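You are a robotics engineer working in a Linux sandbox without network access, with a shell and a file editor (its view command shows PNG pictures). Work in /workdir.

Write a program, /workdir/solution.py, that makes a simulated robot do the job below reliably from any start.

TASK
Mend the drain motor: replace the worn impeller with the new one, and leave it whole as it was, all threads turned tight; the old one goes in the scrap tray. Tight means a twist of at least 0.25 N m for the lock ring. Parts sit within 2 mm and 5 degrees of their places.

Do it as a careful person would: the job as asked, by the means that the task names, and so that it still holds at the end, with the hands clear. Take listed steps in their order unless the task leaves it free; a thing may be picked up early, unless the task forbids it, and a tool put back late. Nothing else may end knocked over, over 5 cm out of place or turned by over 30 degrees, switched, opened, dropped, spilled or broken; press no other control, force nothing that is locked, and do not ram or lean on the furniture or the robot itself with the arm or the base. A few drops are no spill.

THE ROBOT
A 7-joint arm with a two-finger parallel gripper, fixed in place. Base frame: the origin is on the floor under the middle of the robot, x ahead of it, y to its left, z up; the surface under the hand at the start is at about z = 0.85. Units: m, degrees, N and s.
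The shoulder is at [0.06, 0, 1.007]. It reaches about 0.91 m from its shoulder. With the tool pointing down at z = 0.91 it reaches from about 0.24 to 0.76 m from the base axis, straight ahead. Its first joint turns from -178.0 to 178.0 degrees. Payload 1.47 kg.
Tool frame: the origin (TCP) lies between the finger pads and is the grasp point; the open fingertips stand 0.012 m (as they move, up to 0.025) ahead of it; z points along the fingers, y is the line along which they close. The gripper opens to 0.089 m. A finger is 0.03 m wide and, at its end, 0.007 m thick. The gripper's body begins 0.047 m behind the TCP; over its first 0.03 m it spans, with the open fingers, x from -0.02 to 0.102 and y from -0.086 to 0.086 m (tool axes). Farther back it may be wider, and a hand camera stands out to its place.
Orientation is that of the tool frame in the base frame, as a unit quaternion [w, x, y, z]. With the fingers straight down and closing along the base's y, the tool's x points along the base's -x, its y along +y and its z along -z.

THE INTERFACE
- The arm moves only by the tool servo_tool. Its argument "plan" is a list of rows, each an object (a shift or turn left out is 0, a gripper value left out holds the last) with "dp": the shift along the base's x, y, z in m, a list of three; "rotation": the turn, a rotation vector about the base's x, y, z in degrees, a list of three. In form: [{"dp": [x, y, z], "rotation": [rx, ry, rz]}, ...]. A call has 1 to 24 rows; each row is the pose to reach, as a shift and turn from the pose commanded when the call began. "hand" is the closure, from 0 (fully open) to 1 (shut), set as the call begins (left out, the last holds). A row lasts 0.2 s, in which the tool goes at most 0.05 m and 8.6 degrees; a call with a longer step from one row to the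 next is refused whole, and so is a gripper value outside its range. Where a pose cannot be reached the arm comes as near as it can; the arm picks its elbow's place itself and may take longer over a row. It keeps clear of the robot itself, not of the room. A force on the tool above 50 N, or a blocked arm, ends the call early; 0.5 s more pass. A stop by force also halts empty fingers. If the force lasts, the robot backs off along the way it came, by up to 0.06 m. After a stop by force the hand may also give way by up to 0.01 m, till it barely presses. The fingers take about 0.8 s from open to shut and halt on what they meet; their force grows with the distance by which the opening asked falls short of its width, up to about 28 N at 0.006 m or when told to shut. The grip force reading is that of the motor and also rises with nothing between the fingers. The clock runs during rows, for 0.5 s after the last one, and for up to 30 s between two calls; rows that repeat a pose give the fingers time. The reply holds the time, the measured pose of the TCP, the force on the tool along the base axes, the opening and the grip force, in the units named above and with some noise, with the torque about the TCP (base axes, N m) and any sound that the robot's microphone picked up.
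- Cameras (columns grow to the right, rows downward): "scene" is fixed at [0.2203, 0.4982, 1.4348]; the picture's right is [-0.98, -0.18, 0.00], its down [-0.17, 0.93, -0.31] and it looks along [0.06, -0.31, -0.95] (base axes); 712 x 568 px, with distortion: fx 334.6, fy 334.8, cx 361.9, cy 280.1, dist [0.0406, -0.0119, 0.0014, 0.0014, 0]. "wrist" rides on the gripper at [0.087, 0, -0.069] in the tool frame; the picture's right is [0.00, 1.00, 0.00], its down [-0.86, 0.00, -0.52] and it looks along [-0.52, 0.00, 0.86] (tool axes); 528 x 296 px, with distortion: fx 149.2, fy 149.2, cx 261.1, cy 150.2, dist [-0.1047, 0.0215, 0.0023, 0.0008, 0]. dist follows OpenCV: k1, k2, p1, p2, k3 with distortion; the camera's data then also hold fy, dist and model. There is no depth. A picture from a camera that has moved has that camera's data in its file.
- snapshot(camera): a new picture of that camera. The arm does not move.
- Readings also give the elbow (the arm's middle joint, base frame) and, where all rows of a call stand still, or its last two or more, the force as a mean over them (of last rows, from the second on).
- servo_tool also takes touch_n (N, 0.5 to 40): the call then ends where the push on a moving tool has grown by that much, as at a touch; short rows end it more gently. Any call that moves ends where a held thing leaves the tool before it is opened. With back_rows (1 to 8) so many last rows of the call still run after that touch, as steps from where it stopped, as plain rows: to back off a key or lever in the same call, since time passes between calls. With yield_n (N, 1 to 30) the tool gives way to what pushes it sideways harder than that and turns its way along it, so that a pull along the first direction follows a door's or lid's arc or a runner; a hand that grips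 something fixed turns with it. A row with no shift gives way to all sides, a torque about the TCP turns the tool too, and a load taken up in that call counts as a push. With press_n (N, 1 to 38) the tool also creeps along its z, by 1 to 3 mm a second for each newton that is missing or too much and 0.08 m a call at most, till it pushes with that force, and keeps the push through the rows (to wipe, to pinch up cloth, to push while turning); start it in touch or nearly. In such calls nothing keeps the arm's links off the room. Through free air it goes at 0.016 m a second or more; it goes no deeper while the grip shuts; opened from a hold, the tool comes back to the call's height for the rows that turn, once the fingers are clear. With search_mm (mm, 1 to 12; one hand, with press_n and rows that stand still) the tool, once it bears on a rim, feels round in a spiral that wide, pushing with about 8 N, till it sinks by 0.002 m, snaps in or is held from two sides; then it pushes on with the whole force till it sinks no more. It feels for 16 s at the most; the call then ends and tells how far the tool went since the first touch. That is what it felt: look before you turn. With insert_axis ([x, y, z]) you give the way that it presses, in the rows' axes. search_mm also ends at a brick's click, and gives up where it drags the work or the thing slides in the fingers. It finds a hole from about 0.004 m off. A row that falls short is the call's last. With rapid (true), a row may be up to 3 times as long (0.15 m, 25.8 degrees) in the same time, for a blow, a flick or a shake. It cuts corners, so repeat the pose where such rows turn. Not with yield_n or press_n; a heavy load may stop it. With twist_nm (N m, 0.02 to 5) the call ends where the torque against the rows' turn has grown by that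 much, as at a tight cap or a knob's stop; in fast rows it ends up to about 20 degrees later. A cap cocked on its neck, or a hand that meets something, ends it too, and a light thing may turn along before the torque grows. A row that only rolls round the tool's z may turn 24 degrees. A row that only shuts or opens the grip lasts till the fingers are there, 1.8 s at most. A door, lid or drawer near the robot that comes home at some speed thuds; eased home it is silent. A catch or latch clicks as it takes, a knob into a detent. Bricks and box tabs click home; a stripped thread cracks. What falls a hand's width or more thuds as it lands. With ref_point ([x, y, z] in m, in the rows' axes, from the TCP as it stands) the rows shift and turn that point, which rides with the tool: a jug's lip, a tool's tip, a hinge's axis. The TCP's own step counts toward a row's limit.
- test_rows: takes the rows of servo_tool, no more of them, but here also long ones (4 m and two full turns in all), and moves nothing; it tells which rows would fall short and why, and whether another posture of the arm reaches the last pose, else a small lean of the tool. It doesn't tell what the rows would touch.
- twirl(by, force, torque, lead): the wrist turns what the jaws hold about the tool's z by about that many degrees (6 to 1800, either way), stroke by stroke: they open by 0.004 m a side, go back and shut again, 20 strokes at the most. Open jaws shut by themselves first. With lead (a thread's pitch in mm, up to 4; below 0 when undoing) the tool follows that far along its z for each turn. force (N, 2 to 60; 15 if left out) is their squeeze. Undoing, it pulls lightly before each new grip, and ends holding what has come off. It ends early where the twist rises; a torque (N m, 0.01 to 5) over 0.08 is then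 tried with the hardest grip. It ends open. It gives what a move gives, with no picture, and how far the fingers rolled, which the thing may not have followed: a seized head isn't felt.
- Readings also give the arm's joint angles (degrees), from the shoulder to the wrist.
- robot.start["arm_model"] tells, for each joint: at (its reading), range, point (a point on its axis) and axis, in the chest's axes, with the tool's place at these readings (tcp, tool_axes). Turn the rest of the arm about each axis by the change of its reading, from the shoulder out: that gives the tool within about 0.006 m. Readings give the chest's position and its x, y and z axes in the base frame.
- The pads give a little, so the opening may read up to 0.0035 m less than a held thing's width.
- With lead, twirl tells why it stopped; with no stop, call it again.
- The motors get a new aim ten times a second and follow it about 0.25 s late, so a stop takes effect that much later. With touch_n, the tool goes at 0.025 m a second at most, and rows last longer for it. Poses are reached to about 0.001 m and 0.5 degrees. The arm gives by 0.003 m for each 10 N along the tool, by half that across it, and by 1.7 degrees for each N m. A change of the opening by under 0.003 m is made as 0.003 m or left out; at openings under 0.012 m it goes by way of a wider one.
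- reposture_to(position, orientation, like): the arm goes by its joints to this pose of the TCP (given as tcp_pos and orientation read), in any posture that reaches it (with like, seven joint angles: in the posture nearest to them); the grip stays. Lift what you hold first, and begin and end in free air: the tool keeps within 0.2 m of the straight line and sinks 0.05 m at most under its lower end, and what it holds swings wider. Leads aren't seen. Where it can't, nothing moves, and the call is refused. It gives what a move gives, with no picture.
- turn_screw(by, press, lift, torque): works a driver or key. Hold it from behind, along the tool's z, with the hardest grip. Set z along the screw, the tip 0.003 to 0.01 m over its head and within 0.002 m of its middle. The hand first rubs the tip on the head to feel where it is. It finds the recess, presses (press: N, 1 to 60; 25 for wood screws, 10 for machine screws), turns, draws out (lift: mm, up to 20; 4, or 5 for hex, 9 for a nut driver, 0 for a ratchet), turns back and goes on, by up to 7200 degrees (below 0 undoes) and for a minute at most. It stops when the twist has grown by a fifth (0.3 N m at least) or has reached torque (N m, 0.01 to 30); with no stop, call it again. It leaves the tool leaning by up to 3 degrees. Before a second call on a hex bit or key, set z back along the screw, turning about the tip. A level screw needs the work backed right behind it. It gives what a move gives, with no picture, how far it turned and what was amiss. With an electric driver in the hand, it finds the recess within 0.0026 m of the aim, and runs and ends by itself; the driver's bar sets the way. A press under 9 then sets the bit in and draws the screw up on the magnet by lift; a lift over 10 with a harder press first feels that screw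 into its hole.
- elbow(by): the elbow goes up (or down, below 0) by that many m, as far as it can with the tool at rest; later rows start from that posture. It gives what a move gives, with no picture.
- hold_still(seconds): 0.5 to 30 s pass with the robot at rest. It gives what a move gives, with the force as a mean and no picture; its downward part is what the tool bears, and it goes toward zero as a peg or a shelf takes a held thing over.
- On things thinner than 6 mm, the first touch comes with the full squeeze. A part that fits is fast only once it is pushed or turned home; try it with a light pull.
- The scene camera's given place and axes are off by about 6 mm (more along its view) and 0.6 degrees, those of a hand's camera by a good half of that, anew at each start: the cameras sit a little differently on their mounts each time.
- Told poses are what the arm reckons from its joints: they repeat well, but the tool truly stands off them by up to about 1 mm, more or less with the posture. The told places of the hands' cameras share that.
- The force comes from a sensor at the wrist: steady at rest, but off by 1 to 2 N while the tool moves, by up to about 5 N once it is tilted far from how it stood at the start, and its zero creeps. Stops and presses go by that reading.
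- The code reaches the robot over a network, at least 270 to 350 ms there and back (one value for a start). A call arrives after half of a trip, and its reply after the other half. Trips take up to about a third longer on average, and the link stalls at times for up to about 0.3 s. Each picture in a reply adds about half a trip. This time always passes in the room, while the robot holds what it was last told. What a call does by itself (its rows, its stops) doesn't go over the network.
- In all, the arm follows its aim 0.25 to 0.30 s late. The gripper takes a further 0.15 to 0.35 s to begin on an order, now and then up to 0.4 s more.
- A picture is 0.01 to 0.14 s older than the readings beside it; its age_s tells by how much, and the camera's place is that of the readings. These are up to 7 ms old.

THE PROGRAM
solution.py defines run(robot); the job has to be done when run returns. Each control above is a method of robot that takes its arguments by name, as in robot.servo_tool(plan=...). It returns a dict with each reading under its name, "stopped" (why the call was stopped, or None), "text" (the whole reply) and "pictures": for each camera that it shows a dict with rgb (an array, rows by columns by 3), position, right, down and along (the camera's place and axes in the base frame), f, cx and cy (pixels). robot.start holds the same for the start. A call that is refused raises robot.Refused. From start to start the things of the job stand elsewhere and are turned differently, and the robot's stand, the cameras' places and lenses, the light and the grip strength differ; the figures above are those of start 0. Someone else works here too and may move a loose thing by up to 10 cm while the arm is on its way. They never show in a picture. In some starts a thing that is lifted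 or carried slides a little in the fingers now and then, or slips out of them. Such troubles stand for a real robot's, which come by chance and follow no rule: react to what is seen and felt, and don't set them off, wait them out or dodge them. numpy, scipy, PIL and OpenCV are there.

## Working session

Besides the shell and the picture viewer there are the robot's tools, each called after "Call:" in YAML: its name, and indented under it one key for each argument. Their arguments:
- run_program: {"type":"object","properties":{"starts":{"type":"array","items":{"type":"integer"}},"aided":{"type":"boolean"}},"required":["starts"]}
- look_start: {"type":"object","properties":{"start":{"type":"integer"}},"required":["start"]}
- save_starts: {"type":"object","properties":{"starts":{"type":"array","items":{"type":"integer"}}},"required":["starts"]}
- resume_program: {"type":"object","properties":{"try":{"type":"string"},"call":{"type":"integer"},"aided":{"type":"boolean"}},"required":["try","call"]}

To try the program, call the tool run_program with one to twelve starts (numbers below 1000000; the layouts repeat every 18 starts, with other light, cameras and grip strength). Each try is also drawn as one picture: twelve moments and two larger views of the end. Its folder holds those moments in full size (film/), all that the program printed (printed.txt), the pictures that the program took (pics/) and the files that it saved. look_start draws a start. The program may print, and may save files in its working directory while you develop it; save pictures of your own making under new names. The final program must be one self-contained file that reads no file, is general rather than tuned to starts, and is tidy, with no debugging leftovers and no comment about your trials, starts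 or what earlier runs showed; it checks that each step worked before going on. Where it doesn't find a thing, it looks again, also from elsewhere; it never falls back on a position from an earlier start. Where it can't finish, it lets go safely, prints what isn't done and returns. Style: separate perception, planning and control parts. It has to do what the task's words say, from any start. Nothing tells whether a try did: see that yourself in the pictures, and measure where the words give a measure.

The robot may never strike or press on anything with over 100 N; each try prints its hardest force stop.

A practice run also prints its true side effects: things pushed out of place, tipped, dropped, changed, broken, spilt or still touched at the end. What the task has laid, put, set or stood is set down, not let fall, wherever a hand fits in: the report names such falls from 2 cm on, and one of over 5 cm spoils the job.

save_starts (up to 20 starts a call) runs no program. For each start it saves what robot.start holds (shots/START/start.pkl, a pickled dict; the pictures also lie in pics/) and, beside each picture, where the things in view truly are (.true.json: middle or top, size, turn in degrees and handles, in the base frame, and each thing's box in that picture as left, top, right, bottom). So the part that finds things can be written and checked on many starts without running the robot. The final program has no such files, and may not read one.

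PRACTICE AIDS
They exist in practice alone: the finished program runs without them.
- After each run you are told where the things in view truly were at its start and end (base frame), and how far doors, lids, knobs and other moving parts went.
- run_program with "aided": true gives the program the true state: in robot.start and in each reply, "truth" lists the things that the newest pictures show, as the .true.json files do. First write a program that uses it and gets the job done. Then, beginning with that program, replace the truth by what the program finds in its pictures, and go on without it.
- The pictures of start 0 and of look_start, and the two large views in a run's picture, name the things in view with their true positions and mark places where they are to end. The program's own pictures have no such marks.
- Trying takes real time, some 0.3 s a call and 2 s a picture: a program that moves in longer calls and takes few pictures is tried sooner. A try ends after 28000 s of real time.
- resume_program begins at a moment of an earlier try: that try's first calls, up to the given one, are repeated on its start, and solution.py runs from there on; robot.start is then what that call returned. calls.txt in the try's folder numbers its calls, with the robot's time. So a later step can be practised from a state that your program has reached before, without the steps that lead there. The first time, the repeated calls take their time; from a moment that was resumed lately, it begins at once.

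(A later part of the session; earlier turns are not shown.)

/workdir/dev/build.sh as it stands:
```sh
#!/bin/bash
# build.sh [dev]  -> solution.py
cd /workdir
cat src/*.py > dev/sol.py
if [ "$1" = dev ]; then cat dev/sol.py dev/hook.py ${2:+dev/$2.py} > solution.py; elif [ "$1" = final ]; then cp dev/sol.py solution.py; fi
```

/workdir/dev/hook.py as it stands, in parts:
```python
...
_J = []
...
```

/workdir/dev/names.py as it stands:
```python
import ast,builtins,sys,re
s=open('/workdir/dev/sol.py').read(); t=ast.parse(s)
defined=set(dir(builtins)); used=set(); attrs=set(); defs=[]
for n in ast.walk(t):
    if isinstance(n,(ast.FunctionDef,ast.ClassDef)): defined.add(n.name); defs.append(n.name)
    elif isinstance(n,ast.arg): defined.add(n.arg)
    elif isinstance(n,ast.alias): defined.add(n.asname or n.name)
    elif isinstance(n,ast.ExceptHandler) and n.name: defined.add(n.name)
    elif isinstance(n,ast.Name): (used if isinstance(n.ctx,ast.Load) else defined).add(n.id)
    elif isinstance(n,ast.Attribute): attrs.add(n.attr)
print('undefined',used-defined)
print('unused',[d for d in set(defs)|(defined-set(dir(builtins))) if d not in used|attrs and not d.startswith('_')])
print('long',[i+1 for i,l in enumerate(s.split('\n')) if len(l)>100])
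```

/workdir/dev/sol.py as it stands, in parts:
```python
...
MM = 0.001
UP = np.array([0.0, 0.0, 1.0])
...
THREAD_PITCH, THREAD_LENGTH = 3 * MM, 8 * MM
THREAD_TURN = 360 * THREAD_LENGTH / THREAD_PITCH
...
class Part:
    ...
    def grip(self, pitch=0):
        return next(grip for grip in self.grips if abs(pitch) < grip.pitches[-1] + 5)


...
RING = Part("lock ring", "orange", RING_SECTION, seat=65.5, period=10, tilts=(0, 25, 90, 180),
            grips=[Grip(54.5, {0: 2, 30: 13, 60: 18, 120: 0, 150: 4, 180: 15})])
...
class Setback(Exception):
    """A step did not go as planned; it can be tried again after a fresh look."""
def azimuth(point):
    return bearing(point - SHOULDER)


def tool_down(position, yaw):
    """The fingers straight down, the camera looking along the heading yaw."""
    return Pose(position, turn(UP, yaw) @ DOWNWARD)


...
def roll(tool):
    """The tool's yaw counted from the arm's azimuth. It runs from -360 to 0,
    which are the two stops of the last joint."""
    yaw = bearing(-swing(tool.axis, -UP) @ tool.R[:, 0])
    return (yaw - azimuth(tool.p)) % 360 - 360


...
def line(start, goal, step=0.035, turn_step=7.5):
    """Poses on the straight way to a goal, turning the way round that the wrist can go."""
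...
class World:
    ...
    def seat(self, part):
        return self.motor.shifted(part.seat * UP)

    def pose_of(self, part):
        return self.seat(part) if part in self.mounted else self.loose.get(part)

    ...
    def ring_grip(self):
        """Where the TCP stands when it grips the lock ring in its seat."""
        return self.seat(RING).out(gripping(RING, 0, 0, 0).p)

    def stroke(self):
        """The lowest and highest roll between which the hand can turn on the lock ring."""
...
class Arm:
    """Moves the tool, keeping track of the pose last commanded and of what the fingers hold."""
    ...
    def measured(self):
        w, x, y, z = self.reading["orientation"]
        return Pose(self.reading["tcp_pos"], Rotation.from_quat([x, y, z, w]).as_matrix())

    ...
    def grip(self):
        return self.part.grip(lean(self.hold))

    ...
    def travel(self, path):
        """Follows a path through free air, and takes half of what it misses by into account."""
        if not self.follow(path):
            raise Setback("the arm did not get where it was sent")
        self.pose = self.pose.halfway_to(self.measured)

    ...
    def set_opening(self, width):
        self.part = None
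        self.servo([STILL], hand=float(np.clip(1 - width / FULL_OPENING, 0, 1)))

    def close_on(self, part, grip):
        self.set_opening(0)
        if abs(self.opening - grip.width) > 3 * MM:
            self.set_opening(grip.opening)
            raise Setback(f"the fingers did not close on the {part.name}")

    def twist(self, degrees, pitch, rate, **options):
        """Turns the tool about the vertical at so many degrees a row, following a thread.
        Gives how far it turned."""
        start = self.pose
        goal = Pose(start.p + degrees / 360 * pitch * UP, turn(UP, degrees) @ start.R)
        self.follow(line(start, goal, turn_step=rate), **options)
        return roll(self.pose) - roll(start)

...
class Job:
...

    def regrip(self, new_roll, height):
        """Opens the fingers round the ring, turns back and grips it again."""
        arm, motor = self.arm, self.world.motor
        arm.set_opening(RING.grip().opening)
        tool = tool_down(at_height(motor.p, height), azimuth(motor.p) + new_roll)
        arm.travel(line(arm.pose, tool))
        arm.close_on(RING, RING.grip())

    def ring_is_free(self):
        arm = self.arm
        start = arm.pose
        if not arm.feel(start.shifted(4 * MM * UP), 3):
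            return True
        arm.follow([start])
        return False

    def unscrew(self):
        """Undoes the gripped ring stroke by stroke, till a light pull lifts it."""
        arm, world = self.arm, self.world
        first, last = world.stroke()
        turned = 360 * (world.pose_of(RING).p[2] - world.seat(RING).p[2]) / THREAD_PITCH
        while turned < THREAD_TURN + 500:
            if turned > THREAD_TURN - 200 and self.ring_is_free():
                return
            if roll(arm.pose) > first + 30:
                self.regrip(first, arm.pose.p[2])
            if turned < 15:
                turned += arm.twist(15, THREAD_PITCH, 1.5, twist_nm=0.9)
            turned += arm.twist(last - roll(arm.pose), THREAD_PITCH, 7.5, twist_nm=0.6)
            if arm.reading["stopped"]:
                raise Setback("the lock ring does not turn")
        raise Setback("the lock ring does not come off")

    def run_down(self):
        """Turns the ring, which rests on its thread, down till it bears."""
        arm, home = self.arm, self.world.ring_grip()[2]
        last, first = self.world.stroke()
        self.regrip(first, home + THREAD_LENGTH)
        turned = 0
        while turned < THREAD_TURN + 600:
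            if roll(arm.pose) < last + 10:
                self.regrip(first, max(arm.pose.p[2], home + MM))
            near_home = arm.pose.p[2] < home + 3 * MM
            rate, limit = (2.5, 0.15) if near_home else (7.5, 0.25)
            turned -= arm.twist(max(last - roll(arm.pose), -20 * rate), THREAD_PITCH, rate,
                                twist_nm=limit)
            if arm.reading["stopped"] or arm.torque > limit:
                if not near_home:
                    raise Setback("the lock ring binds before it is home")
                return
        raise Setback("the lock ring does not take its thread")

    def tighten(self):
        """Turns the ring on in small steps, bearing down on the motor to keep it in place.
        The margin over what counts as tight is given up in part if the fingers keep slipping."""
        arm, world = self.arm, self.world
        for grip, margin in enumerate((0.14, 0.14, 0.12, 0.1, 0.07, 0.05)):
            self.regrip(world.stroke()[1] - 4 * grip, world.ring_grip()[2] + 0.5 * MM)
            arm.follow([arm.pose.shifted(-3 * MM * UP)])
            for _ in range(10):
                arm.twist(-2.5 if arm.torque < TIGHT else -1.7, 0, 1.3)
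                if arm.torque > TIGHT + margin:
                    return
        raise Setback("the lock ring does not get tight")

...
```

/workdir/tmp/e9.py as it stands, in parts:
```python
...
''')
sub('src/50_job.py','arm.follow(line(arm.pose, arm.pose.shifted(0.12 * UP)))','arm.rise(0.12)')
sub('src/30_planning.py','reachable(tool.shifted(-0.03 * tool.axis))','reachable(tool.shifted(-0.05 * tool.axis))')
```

```bash
cd /workdir && cp -r src dev/src_backup_0900 && python - <<'EOF'
p='src/50_job.py'
s=open(p).read()
old=s[s.index("    def regrip(self, new_roll, height):"):s.index("    def ring_is_free(self):")]
new='''    def regrip(self, new_roll, undone):
        """Opens the fingers, turns back and grips the ring, which is undone by so many degrees."""
        arm, place = self.arm, self.world.ring_grip()
        arm.set_opening(RING.grip().opening)
        tool = tool_down(place + undone / 360 * THREAD_PITCH * UP, azimuth(place) + new_roll)
        arm.travel(line(arm.pose, tool))
        arm.close_on(RING, RING.grip())

'''
s=s.replace(old,new)
old=s[s.index("    def unscrew(self):"):s.index("    def tighten(self):")]
new='''    def unscrew(self):
        """Undoes the gripped ring stroke by stroke, till a light pull lifts it."""
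        arm, world = self.arm, self.world
        first, last = world.stroke()
        undone = 360 * (world.pose_of(RING).p[2] - world.seat(RING).p[2]) / THREAD_PITCH
        while undone < THREAD_TURN + 500:
            if undone > THREAD_TURN - 200 and self.ring_is_free():
                return
            if roll(arm.pose) > first + 30:
                self.regrip(first, undone)
            if undone < 15:
                undone += arm.twist(15, THREAD_PITCH, 1.5, twist_nm=0.9)
            undone += arm.twist(last - roll(arm.pose), THREAD_PITCH, 7.5, twist_nm=0.6)
            if arm.reading["stopped"]:
                raise Setback("the lock ring does not turn")
        raise Setback("the lock ring does not come off")

    def run_down(self):
        """Turns the ring, which rests on its thread, down till it bears, slowly toward the end."""
        arm, undone = self.arm, THREAD_TURN
        last, first = self.world.stroke()
        self.regrip(first, undone)
        while undone > -600:
            if roll(arm.pose) < last + 10:
                self.regrip(first, max(undone, 120))
            near_home = undone < 300
            rate, limit = (2.5, 0.15) if near_home else (7.5, 0.25)
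            undone += arm.twist(max(last - roll(arm.pose), -20 * rate), THREAD_PITCH, rate,
                                twist_nm=limit)
            if arm.reading["stopped"] or arm.torque > limit:
                if not near_home:
                    raise Setback("the lock ring binds before it is home")
                return
        raise Setback("the lock ring does not take its thread")

'''
s=s.replace(old,new)
old="self.regrip(world.stroke()[1] - 4 * grip, world.ring_grip()[2] + 0.5 * MM)"
assert old in s
s=s.replace(old,"self.regrip(world.stroke()[1] - 4 * grip, 60)")
open(p,'w').write(s)
EOF
grep -n "regrip" src/*.py; cat > dev/thread.py <<'EOF'

_tw2 = Arm.twist
_S = [0.0]
def _twist2(self, d, pitch, rate, **k):
    z0 = self.pose.p[2]
    r = _tw2(self, d, pitch, rate, **k)
    if pitch:
        _S[0] += r; w = _J[0].world
        print(f'   stroke {r:6.1f} sum {_S[0]:7.1f} rate {rate} from {(z0 - w.ring_grip()[2]) / MM:.1f} meas {(self.measured.p[2] - w.ring_grip()[2]) / MM:.1f} tq {self.torque:.2f} fz {self.reading["force"][2]:.1f} stop {bool(self.reading["stopped"])}')
    return r
Arm.twist = _twist2
EOF
dev/build.sh dev thread && python -c "import ast;ast.parse(open('solution.py').read())" && diff <(cat dev/src_backup_0900/*.py) dev/sol.py; cat dev/lg.sh
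```

```text
src/50_job.py:283:    def regrip(self, new_roll, undone):
src/50_job.py:308:                self.regrip(first, undone)
src/50_job.py:320:        self.regrip(first, undone)
src/50_job.py:323:                self.regrip(first, max(undone, 120))
src/50_job.py:339:            self.regrip(world.stroke()[1] - 4 * grip, 60)
1618,1620c1618,1620
<     def regrip(self, new_roll, height):
<         """Opens the fingers round the ring, turns back and grips it again."""
<         arm, motor = self.arm, self.world.motor
---
>     def regrip(self, new_roll, undone):
>         """Opens the fingers, turns back and grips the ring, which is undone by so many degrees."""
>         arm, place = self.arm, self.world.ring_grip()
1622c1622
<         tool = tool_down(at_height(motor.p, height), azimuth(motor.p) + new_roll)
---
>         tool = tool_down(place + undone / 360 * THREAD_PITCH * UP, azimuth(place) + new_roll)
1638,1640c1638,1640
<         turned = 360 * (world.pose_of(RING).p[2] - world.seat(RING).p[2]) / THREAD_PITCH
<         while turned < THREAD_TURN + 500:
<             if turned > THREAD_TURN - 200 and self.ring_is_free():
---
>         undone = 360 * (world.pose_of(RING).p[2] - world.seat(RING).p[2]) / THREAD_PITCH
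>         while undone < THREAD_TURN + 500:
>             if undone > THREAD_TURN - 200 and self.ring_is_free():
1643,1646c1643,1646
<                 self.regrip(first, arm.pose.p[2])
<             if turned < 15:
<                 turned += arm.twist(15, THREAD_PITCH, 1.5, twist_nm=0.9)
<             turned += arm.twist(last - roll(arm.pose), THREAD_PITCH, 7.5, twist_nm=0.6)
---
>                 self.regrip(first, undone)
>             if undone < 15:
>                 undone += arm.twist(15, THREAD_PITCH, 1.5, twist_nm=0.9)
>             undone += arm.twist(last - roll(arm.pose), THREAD_PITCH, 7.5, twist_nm=0.6)
1652,1653c1652,1653
<         """Turns the ring, which rests on its thread, down till it bears."""
<         arm, home = self.arm, self.world.ring_grip()[2]
---
>         """Turns the ring, which rests on its thread, down till it bears, slowly toward the end."""
>         arm, undone = self.arm, THREAD_TURN
1655,1657c1655,1656
<         self.regrip(first, home + THREAD_LENGTH)
<         turned = 0
<         while turned < THREAD_TURN + 600:
---
>         self.regrip(first, undone)
>         while undone > -600:
1659,1660c1658,1659
<                 self.regrip(first, max(arm.pose.p[2], home + MM))
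<             near_home = arm.pose.p[2] < home + 3 * MM
---
>                 self.regrip(first, max(undone, 120))
>             near_home = undone < 300
1662c1661
<             turned -= arm.twist(max(last - roll(arm.pose), -20 * rate), THREAD_PITCH, rate,
---
>             undone += arm.twist(max(last - roll(arm.pose), -20 * rate), THREAD_PITCH, rate,
1675c1674
<             self.regrip(world.stroke()[1] - 4 * grip, world.ring_grip()[2] + 0.5 * MM)
---
>             self.regrip(world.stroke()[1] - 4 * grip, 60)
#!/bin/bash
# lg.sh RUN : the notable lines of each log
for d in /workdir/runs/$1_*; do echo "== $(basename $d) $(grep '^\[' $d/log.txt | tail -1 | cut -d' ' -f1,2)"; grep -E "${2:-true|Setback|!|Not done|Error|line |search|mended}" $d/log.txt | cut -c1-${3:-170} | head -${4:-25}; done
```

Call:
run_program:
  starts: [3017,3019,3020,3016,3018,1006]
  aided: true

```text
start 3017: the program ran to its end; ended at 633 s after 253 calls; force stops 0; side effects: none; picture: runs/043_start3017/film.png
truly, at the start (base frame, m): drain motor body middle [0.405, 0.413, 0.901], turned -41.0 degrees; new impeller middle [0.537, 0.318, 0.876], turned 73.0 degrees; pump cover middle [0.405, 0.413, 0.952], turned -41.0 degrees; lock ring middle [0.405, 0.413, 0.935], turned -41.0 degrees; worn impeller middle [0.405, 0.413, 0.938], turned -41.0 degrees; scrap top [0.489, 0.207, 0.865], turned 171.0 degrees; laundry brush middle [0.162, 0.559, 0.871], turned -35.0 degrees; leaflet middle [0.471, 0.542, 0.997], turned -45.0 degrees
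truly, at the end (base frame, m): drain motor body middle [0.406, 0.413, 0.901], turned -41.0 degrees; new impeller middle [0.405, 0.414, 0.938], turned 77.0 degrees; pump cover middle [0.406, 0.414, 0.952], turned -44.0 degrees; lock ring middle [0.406, 0.413, 0.935], turned 5.0 degrees; worn impeller middle [0.491, 0.207, 0.88], turned -42.0 degrees; scrap top [0.489, 0.208, 0.865], turned 171.0 degrees; drain motor board middle [0.456, 0.329, 0.855], turned -45.0 degrees; scrap tray middle [0.489, 0.208, 0.872], turned 171.0 degrees; leaflet middle [0.471, 0.542, 0.997], turned -45.0 degrees; laundry brush middle [0.162, 0.559, 0.871], turned -35.0 degrees
truly, parts that move: ultrasonic timer turns from 0 (shut) to 270 (open) degrees: 0 at the start, 0 to 0 on the way, 0 at the end; printer switch turns from 0 (shut) to 50 (open) degrees: -0 at the start, -0 to -0 on the way, -0 at the end; button press lever turns from 0 (shut) to 45 (open) degrees: -0 at the start, -0 to -0 on the way, -0 at the end; press ram slides from 0 (shut) to 52 (open) mm: -0 at the start, -0 to -0 on the way, -0 at the end
The drain motor is mended.

start 3019: the program ran to its end; ended at 661 s after 261 calls; force stops 0; side effects: none; picture: runs/043_start3019/film.png
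truly, at the start (base frame, m): drain motor body middle [0.456, 0.459, 0.901], turned -67.0 degrees; new impeller middle [0.633, 0.357, 0.876], turned 107.0 degrees; pump cover middle [0.456, 0.459, 0.952], turned -67.0 degrees; lock ring middle [0.456, 0.459, 0.935], turned -67.0 degrees; scrap top [0.65, 0.267, 0.865], turned -45.0 degrees; scrap tray middle [0.65, 0.267, 0.872], turned -45.0 degrees
truly, at the end (base frame, m): drain motor body middle [0.457, 0.46, 0.901], turned -67.0 degrees; pump cover middle [0.457, 0.46, 0.952], turned -69.0 degrees; lock ring middle [0.457, 0.46, 0.935], turned -11.0 degrees; worn impeller middle [0.651, 0.266, 0.88], turned -70.0 degrees; scrap top [0.65, 0.268, 0.865], turned -45.0 degrees; drain motor board middle [0.487, 0.433, 0.855], turned -45.0 degrees; scrap tray middle [0.65, 0.268, 0.872], turned -45.0 degrees; leaflet middle [0.506, 0.648, 0.997], turned -45.0 degrees
truly, parts that move: press ram slides from 0 (shut) to 52 (open) mm: -0 at the start, -0 to -0 on the way, -0 at the end; ultrasonic timer turns from 0 (shut) to 270 (open) degrees: 0 at the start, 0 to 0 on the way, 0 at the end; till key 1 slides from 0 (shut) to 3 (open) mm: -0 at the start, -0 to -0 on the way, -0 at the end; button press lever turns from 0 (shut) to 45 (open) degrees: -0 at the start, -0 to -0 on the way, -0 at the end
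The drain motor is mended.

start 3020: the program ran to its end; ended at 690 s after 279 calls; force stops 0; side effects: none; picture: runs/043_start3020/film.png
truly, at the start (base frame, m): drain motor body middle [0.323, 0.345, 0.901], turned -37.0 degrees; new impeller middle [0.471, 0.277, 0.876], turned -120.0 degrees; pump cover middle [0.323, 0.345, 0.952], turned -37.0 degrees; lock ring middle [0.323, 0.345, 0.935], turned -37.0 degrees; scrap top [0.511, 0.188, 0.865], turned 133.0 degrees; drain motor board middle [0.338, 0.354, 0.855], turned -46.0 degrees; leaflet middle [0.365, 0.577, 0.997], turned -45.0 degrees; button press lever middle [0.632, 0.418, 1.142], turned to -0.0 degrees (shut 0.0, open 45.0); press ram middle [0.615, 0.445, 0.998], slid to -0.0 (shut 0.0, open 0.052); sealer arm middle [0.41, 0.657, 1.021], turned to -28.0 degrees (shut -28.0, open 0.0); scrap tray middle [0.511, 0.188, 0.872], turned 133.0 degrees
truly, at the end (base frame, m): drain motor body middle [0.323, 0.346, 0.901], turned -37.0 degrees; pump cover middle [0.322, 0.346, 0.952], turned -39.0 degrees; lock ring middle [0.323, 0.346, 0.935], turned 12.0 degrees; worn impeller middle [0.508, 0.191, 0.88], turned -40.0 degrees; scrap top [0.511, 0.188, 0.865], turned 133.0 degrees; drain motor board middle [0.338, 0.355, 0.855], turned -46.0 degrees; leaflet middle [0.365, 0.577, 0.997], turned -45.0 degrees; scrap tray middle [0.511, 0.188, 0.872], turned 133.0 degrees; button press lever middle [0.632, 0.418, 1.142], turned to -0.0 degrees (shut 0.0, open 45.0); press ram middle [0.615, 0.445, 0.998], slid to -0.0 (shut 0.0, open 0.052); sealer arm middle [0.41, 0.657, 1.021], turned to -28.0 degrees (shut -28.0, open 0.0)
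truly, parts that move: button press lever turns from 0 (shut) to 45 (open) degrees: -0 at the start, -0 to -0 on the way, -0 at the end; press ram slides from 0 (shut) to 52 (open) mm: -0 at the start, -0 to -0 on the way, -0 at the end; sealer arm turns from -28 (shut) to 0 (open) degrees: -28 at the start, -28 to -28 on the way, -28 at the end; ultrasonic timer turns from 0 (shut) to 270 (open) degrees: 0 at the start, 0 to 0 on the way, 0 at the end; print key slides from 0 (shut) to 3 (open) mm: -0 at the start, -0 to -0 on the way, -0 at the end; till key 4 slides from 0 (shut) to 3 (open) mm: -0 at the start, -0 to -0 on the way, -0 at the end
The drain motor is mended.

start 3016: the program ran to its end; ended at 627 s after 255 calls; force stops 0; side effects: none; picture: runs/043_start3016/film.png
truly, at the start (base frame, m): drain motor body middle [0.306, 0.512, 0.901], turned -48.0 degrees; new impeller middle [0.373, 0.338, 0.876], turned -41.0 degrees; pump cover middle [0.306, 0.512, 0.952], turned -48.0 degrees; lock ring middle [0.306, 0.512, 0.935], turned -48.0 degrees; scrap top [0.536, 0.303, 0.865], turned -46.0 degrees; drain motor board middle [0.374, 0.468, 0.855], turned -46.0 degrees; leaflet middle [0.401, 0.683, 0.997], turned -45.0 degrees; laundry brush middle [0.092, 0.7, 0.871], turned -35.0 degrees
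truly, at the end (base frame, m): drain motor body middle [0.306, 0.513, 0.901], turned -48.0 degrees; pump cover middle [0.306, 0.513, 0.952], turned -49.0 degrees; lock ring middle [0.306, 0.513, 0.935], turned 5.0 degrees; worn impeller middle [0.537, 0.302, 0.88], turned -50.0 degrees; scrap top [0.536, 0.303, 0.865], turned -46.0 degrees; drain motor board middle [0.374, 0.469, 0.855], turned -46.0 degrees; scrap tray middle [0.536, 0.303, 0.872], turned -46.0 degrees; leaflet middle [0.401, 0.683, 0.997], turned -45.0 degrees
truly, parts that move: sealer arm turns from -28 (shut) to 0 (open) degrees: -28 at the start, -28 to -28 on the way, -28 at the end; press ram slides from 0 (shut) to 52 (open) mm: -0 at the start, -0 to -0 on the way, -0 at the end; button press lever turns from 0 (shut) to 45 (open) degrees: -0 at the start, -0 to -0 on the way, -0 at the end; print key slides from 0 (shut) to 3 (open) mm: -0 at the start, -0 to -0 on the way, -0 at the end; ultrasonic timer turns from 0 (shut) to 270 (open) degrees: 0 at the start, 0 to 0 on the way, 0 at the end
The drain motor is mended.

start 3018: the program ran to its end; ended at 624 s after 260 calls; force stops 0; side effects: none; picture: runs/043_start3018/film.png
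truly, at the start (base frame, m): drain motor body middle [0.505, 0.315, 0.901], turned -50.0 degrees; new impeller middle [0.514, 0.166, 0.876], turned 19.0 degrees; pump cover middle [0.505, 0.315, 0.952], turned -50.0 degrees; lock ring middle [0.505, 0.315, 0.935], turned -50.0 degrees; scrap top [0.634, 0.197, 0.865], turned 169.0 degrees; leaflet middle [0.471, 0.542, 0.997], turned -45.0 degrees; drain motor board middle [0.456, 0.329, 0.855], turned -45.0 degrees; sealer arm middle [0.516, 0.621, 1.021], turned to -28.0 degrees (shut -28.0, open 0.0); laundry brush middle [0.163, 0.559, 0.871], turned -35.0 degrees; sealer heat dial middle [0.552, 0.538, 0.886], turned to 0.0 degrees (shut 0.0, open 240.0)
truly, at the end (base frame, m): drain motor body middle [0.505, 0.316, 0.901], turned -50.0 degrees; pump cover middle [0.505, 0.317, 0.952], turned -53.0 degrees; lock ring middle [0.505, 0.316, 0.935], turned -14.0 degrees; worn impeller middle [0.637, 0.197, 0.88], turned -41.0 degrees; scrap top [0.634, 0.198, 0.865], turned 169.0 degrees; drain motor board middle [0.456, 0.329, 0.855], turned -45.0 degrees; leaflet middle [0.471, 0.542, 0.997], turned -45.0 degrees; scrap tray middle [0.634, 0.198, 0.872], turned 169.0 degrees; button press lever middle [0.738, 0.383, 1.142], turned to -0.0 degrees (shut 0.0, open 45.0); press ram middle [0.721, 0.41, 0.998], slid to -0.0 (shut 0.0, open 0.052); sealer heat dial middle [0.552, 0.538, 0.886], turned to 0.0 degrees (shut 0.0, open 240.0); sealer arm middle [0.516, 0.621, 1.021], turned to -28.0 degrees (shut -28.0, open 0.0)
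truly, parts that move: sealer arm turns from -28 (shut) to 0 (open) degrees: -28 at the start, -28 to -28 on the way, -28 at the end; sealer heat dial turns from 0 (shut) to 240 (open) degrees: 0 at the start, 0 to 0 on the way, 0 at the end; button press lever turns from 0 (shut) to 45 (open) degrees: -0 at the start, -0 to -0 on the way, -0 at the end; press ram slides from 0 (shut) to 52 (open) mm: -0 at the start, -0 to -0 on the way, -0 at the end; ultrasonic timer turns from 0 (shut) to 270 (open) degrees: 0 at the start, 0 to 0 on the way, 0 at the end
The drain motor is mended.

start 1006: the program ran to its end; ended at 645 s after 253 calls; force stops 0; side effects: none; picture: runs/043_start1006/film.png
truly, at the start (base frame, m): drain motor body middle [0.399, 0.344, 0.901], turned -49.0 degrees; new impeller middle [0.526, 0.219, 0.876], turned 27.0 degrees; pump cover middle [0.399, 0.344, 0.952], turned -49.0 degrees; lock ring middle [0.399, 0.344, 0.935], turned -49.0 degrees; scrap top [0.612, 0.156, 0.865], turned -41.0 degrees; scrap tray middle [0.612, 0.156, 0.872], turned -41.0 degrees
truly, at the end (base frame, m): drain motor body middle [0.399, 0.344, 0.901], turned -49.0 degrees; pump cover middle [0.399, 0.345, 0.952], turned -51.0 degrees; lock ring middle [0.399, 0.344, 0.935], turned 0.0 degrees; worn impeller middle [0.613, 0.154, 0.88], turned -41.0 degrees; scrap top [0.612, 0.156, 0.865], turned -41.0 degrees; drain motor board middle [0.436, 0.308, 0.855], turned -41.0 degrees; leaflet middle [0.506, 0.578, 0.997], turned -45.0 degrees; scrap tray middle [0.612, 0.156, 0.872], turned -41.0 degrees; laundry brush middle [0.198, 0.594, 0.871], turned -35.0 degrees
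truly, parts that move: press ram slides from 0 (shut) to 52 (open) mm: -0 at the start, -0 to -0 on the way, -0 at the end; button press lever turns from 0 (shut) to 45 (open) degrees: -0 at the start, -0 to -0 on the way, -0 at the end; ultrasonic timer turns from 0 (shut) to 270 (open) degrees: 0 at the start, 0 to 0 on the way, 0 at the end; printer switch turns from 0 (shut) to 50 (open) degrees: -0 at the start, -0 to -0 on the way, -0 at the end
The drain motor is mended.
```

```bash
cd /workdir && for s in 3017 3019 1006; do echo == $s; grep -E "stroke|tighten|Setback|!" runs/043_start$s/log.txt | cut -c1-130; done; dev/lg.sh 043
```

```text
== 3017
   stroke   15.0 sum    15.0 rate 1.5 from 0.0 meas 0.4 tq -0.04 fz 0.2 stop False
   stroke  102.5 sum   117.5 rate 7.5 from 0.1 meas 1.3 tq 0.01 fz 0.5 stop False
   stroke  119.8 sum   237.3 rate 7.5 from 1.1 meas 2.4 tq 0.01 fz 0.3 stop False
   stroke  120.0 sum   357.3 rate 7.5 from 1.9 meas 3.5 tq -0.02 fz 0.8 stop False
   stroke  120.0 sum   477.3 rate 7.5 from 3.2 meas 4.6 tq 0.00 fz 0.5 stop False
   stroke  120.0 sum   597.3 rate 7.5 from 4.0 meas 5.4 tq -0.03 fz 0.5 stop False
   stroke  120.0 sum   717.3 rate 7.5 from 5.1 meas 6.4 tq 0.00 fz 0.6 stop False
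   stroke  119.9 sum   837.3 rate 7.5 from 6.0 meas 7.4 tq 0.00 fz 0.3 stop False
   stroke  120.0 sum   957.3 rate 7.5 from 7.0 meas 7.9 tq 0.00 fz 0.3 stop False
   stroke -119.9 sum   837.4 rate 7.5 from 8.1 meas 7.1 tq 0.04 fz 0.9 stop False
   stroke -120.0 sum   717.4 rate 7.5 from 7.0 meas 6.0 tq 0.04 fz 0.7 stop False
   stroke -120.1 sum   597.3 rate 7.5 from 5.9 meas 4.8 tq 0.00 fz 0.1 stop False
   stroke -120.0 sum   477.3 rate 7.5 from 4.9 meas 4.0 tq 0.00 fz 0.1 stop False
   stroke -120.0 sum   357.3 rate 7.5 from 4.0 meas 3.0 tq 0.01 fz 0.2 stop False
   stroke -120.0 sum   237.3 rate 7.5 from 3.1 meas 2.3 tq 0.04 fz 0.8 stop False
   stroke  -50.0 sum   187.3 rate 2.5 from 1.8 meas 1.3 tq 0.00 fz 0.7 stop False
   stroke  -50.0 sum   137.3 rate 2.5 from 1.4 meas 1.1 tq 0.01 fz 0.2 stop False
   stroke  -20.0 sum   117.3 rate 2.5 from 1.0 meas 0.9 tq 0.02 fz -0.1 stop False
   stroke  -50.0 sum    67.3 rate 2.5 from 0.8 meas 0.2 tq 0.02 fz 0.1 stop False
   stroke  -11.4 sum    55.9 rate 2.5 from 0.4 meas 0.1 tq -0.16 fz 0.0 stop True
   tighten 0.18 0.0541
   tighten 0.27 0.0541
   tighten 0.48 0.0541
== 3019
   stroke   15.0 sum    15.0 rate 1.5 from 0.0 meas 0.9 tq -0.04 fz 2.5 stop False
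   stroke  107.4 sum   122.4 rate 7.5 from 0.1 meas 1.8 tq -0.04 fz 2.6 stop False
   stroke  120.0 sum   242.4 rate 7.5 from 1.2 meas 2.8 tq -0.04 fz 2.5 stop False
   stroke  120.0 sum   362.4 rate 7.5 from 1.8 meas 2.7 tq -0.01 fz 0.2 stop False
   stroke  120.0 sum   482.4 rate 7.5 from 3.2 meas 4.5 tq -0.01 fz -0.1 stop False
   stroke  119.9 sum   602.3 rate 7.5 from 4.1 meas 5.5 tq -0.04 fz 0.5 stop False
   stroke  119.9 sum   722.3 rate 7.5 from 5.3 meas 6.5 tq 0.00 fz 0.1 stop False
   stroke  120.0 sum   842.3 rate 7.5 from 5.9 meas 6.6 tq 0.00 fz 0.1 stop False
   stroke  119.9 sum   962.3 rate 7.5 from 7.2 meas 8.1 tq 0.01 fz -0.2 stop False
   stroke -119.9 sum   842.4 rate 7.5 from 7.7 meas 7.0 tq 0.05 fz 1.4 stop False
   stroke -120.0 sum   722.3 rate 7.5 from 7.2 meas 6.4 tq 0.02 fz 1.9 stop False
   stroke -120.2 sum   602.1 rate 7.5 from 6.2 meas 5.5 tq 0.04 fz 3.3 stop False
   stroke -120.0 sum   482.1 rate 7.5 from 4.9 meas 4.1 tq 0.05 fz 2.8 stop False
   stroke -119.9 sum   362.2 rate 7.5 from 4.1 meas 3.1 tq 0.03 fz 0.9 stop False
   stroke -120.1 sum   242.1 rate 7.5 from 2.6 meas 1.7 tq 0.00 fz 0.4 stop False
   stroke  -50.0 sum   192.1 rate 2.5 from 1.9 meas 1.9 tq 0.00 fz 0.1 stop False
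   stroke  -50.0 sum   142.1 rate 2.5 from 1.5 meas 1.7 tq 0.03 fz 0.1 stop False
   stroke  -19.9 sum   122.3 rate 2.5 from 1.1 meas 1.6 tq 0.00 fz 0.2 stop False
   stroke  -50.0 sum    72.3 rate 2.5 from 0.9 meas 0.6 tq 0.01 fz 0.4 stop False
   stroke  -12.7 sum    59.6 rate 2.5 from 0.5 meas 0.5 tq -0.15 fz 0.5 stop True
   tighten 0.23 0.0557
   tighten 0.37 0.0557
   tighten 0.46 0.0557
== 1006
   stroke   15.0 sum    15.0 rate 1.5 from 0.0 meas 0.6 tq -0.04 fz 0.8 stop False
   stroke  105.6 sum   120.6 rate 7.5 from 0.1 meas 1.5 tq 0.01 fz 0.6 stop False
   stroke  120.1 sum   240.7 rate 7.5 from 1.3 meas 2.9 tq 0.02 fz 0.9 stop False
   stroke  120.0 sum   360.7 rate 7.5 from 2.2 meas 3.6 tq -0.03 fz 3.3 stop False
   stroke  120.0 sum   480.7 rate 7.5 from 2.9 meas 3.8 tq 0.01 fz 0.0 stop False
   stroke  120.0 sum   600.6 rate 7.5 from 3.8 meas 5.0 tq 0.01 fz 1.0 stop False
   stroke  119.9 sum   720.6 rate 7.5 from 4.8 meas 6.1 tq 0.00 fz 0.9 stop False
   stroke  120.0 sum   840.6 rate 7.5 from 6.2 meas 7.3 tq 0.00 fz 0.4 stop False
   stroke  120.0 sum   960.5 rate 7.5 from 6.9 meas 7.7 tq 0.00 fz 0.6 stop False
   stroke -120.0 sum   840.5 rate 7.5 from 8.0 meas 7.0 tq -0.01 fz 0.9 stop False
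   stroke -120.0 sum   720.5 rate 7.5 from 7.0 meas 6.0 tq 0.05 fz 0.6 stop False
   stroke -120.1 sum   600.4 rate 7.5 from 5.9 meas 5.2 tq 0.01 fz -0.3 stop False
   stroke -120.0 sum   480.3 rate 7.5 from 4.9 meas 3.9 tq -0.01 fz -0.1 stop False
   stroke -120.0 sum   360.3 rate 7.5 from 4.0 meas 3.4 tq -0.01 fz -0.1 stop False
   stroke -119.9 sum   240.5 rate 7.5 from 2.9 meas 2.0 tq 0.00 fz -0.2 stop False
   stroke  -50.0 sum   190.5 rate 2.5 from 2.0 meas 1.6 tq 0.02 fz -0.3 stop False
   stroke  -50.0 sum   140.5 rate 2.5 from 1.6 meas 1.1 tq 0.02 fz -0.3 stop False
   stroke  -19.9 sum   120.6 rate 2.5 from 1.2 meas 1.0 tq 0.01 fz -0.2 stop False
   stroke  -50.0 sum    70.6 rate 2.5 from 1.1 meas 0.8 tq 0.02 fz -0.3 stop False
   stroke  -11.0 sum    59.6 rate 2.5 from 0.7 meas 0.8 tq -0.12 fz 0.2 stop True
   tighten 0.27 0.0537
   tighten 0.24 0.0537
   tighten 0.49 0.0537
== 043_start1006 [625s v46]
The drain motor is mended.
== 043_start3016 [606s v47]
The drain motor is mended.
== 043_start3017 [614s v46]
   true hold worn impeller [ 0.3   0.26 -3.6 ] 1 v 24
The drain motor is mended.
== 043_start3018 [603s v48]
   true hold lock ring [ 1.61  0.58 -0.75] 0 v 17
The drain motor is mended.
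== 043_start3019 [640s v50]
The drain motor is mended.
== 043_start3020 [671s v52]
   true hold pump cover [ 0.17  0.28 -5.4 ] 1 v 36
Setback: the pump cover has slid in the fingers.
   true hold pump cover [-0.11  0.56 -6.  ] 1 v 37
The drain motor is mended.
```

```bash
cd /workdir && dev/build.sh final && cp solution.py dev/final_0850.py && python dev/names.py; awk 'length>100' solution.py | wc -l; grep -nE "open\(|pickle|truth|imwrite|imread|np\.load|np\.save" solution.py; wc -l solution.py; tail -3 solution.py
```

```text
undefined set()
unused []
long []
0
1841 solution.py

def run(robot):
    Job(robot).run()
```

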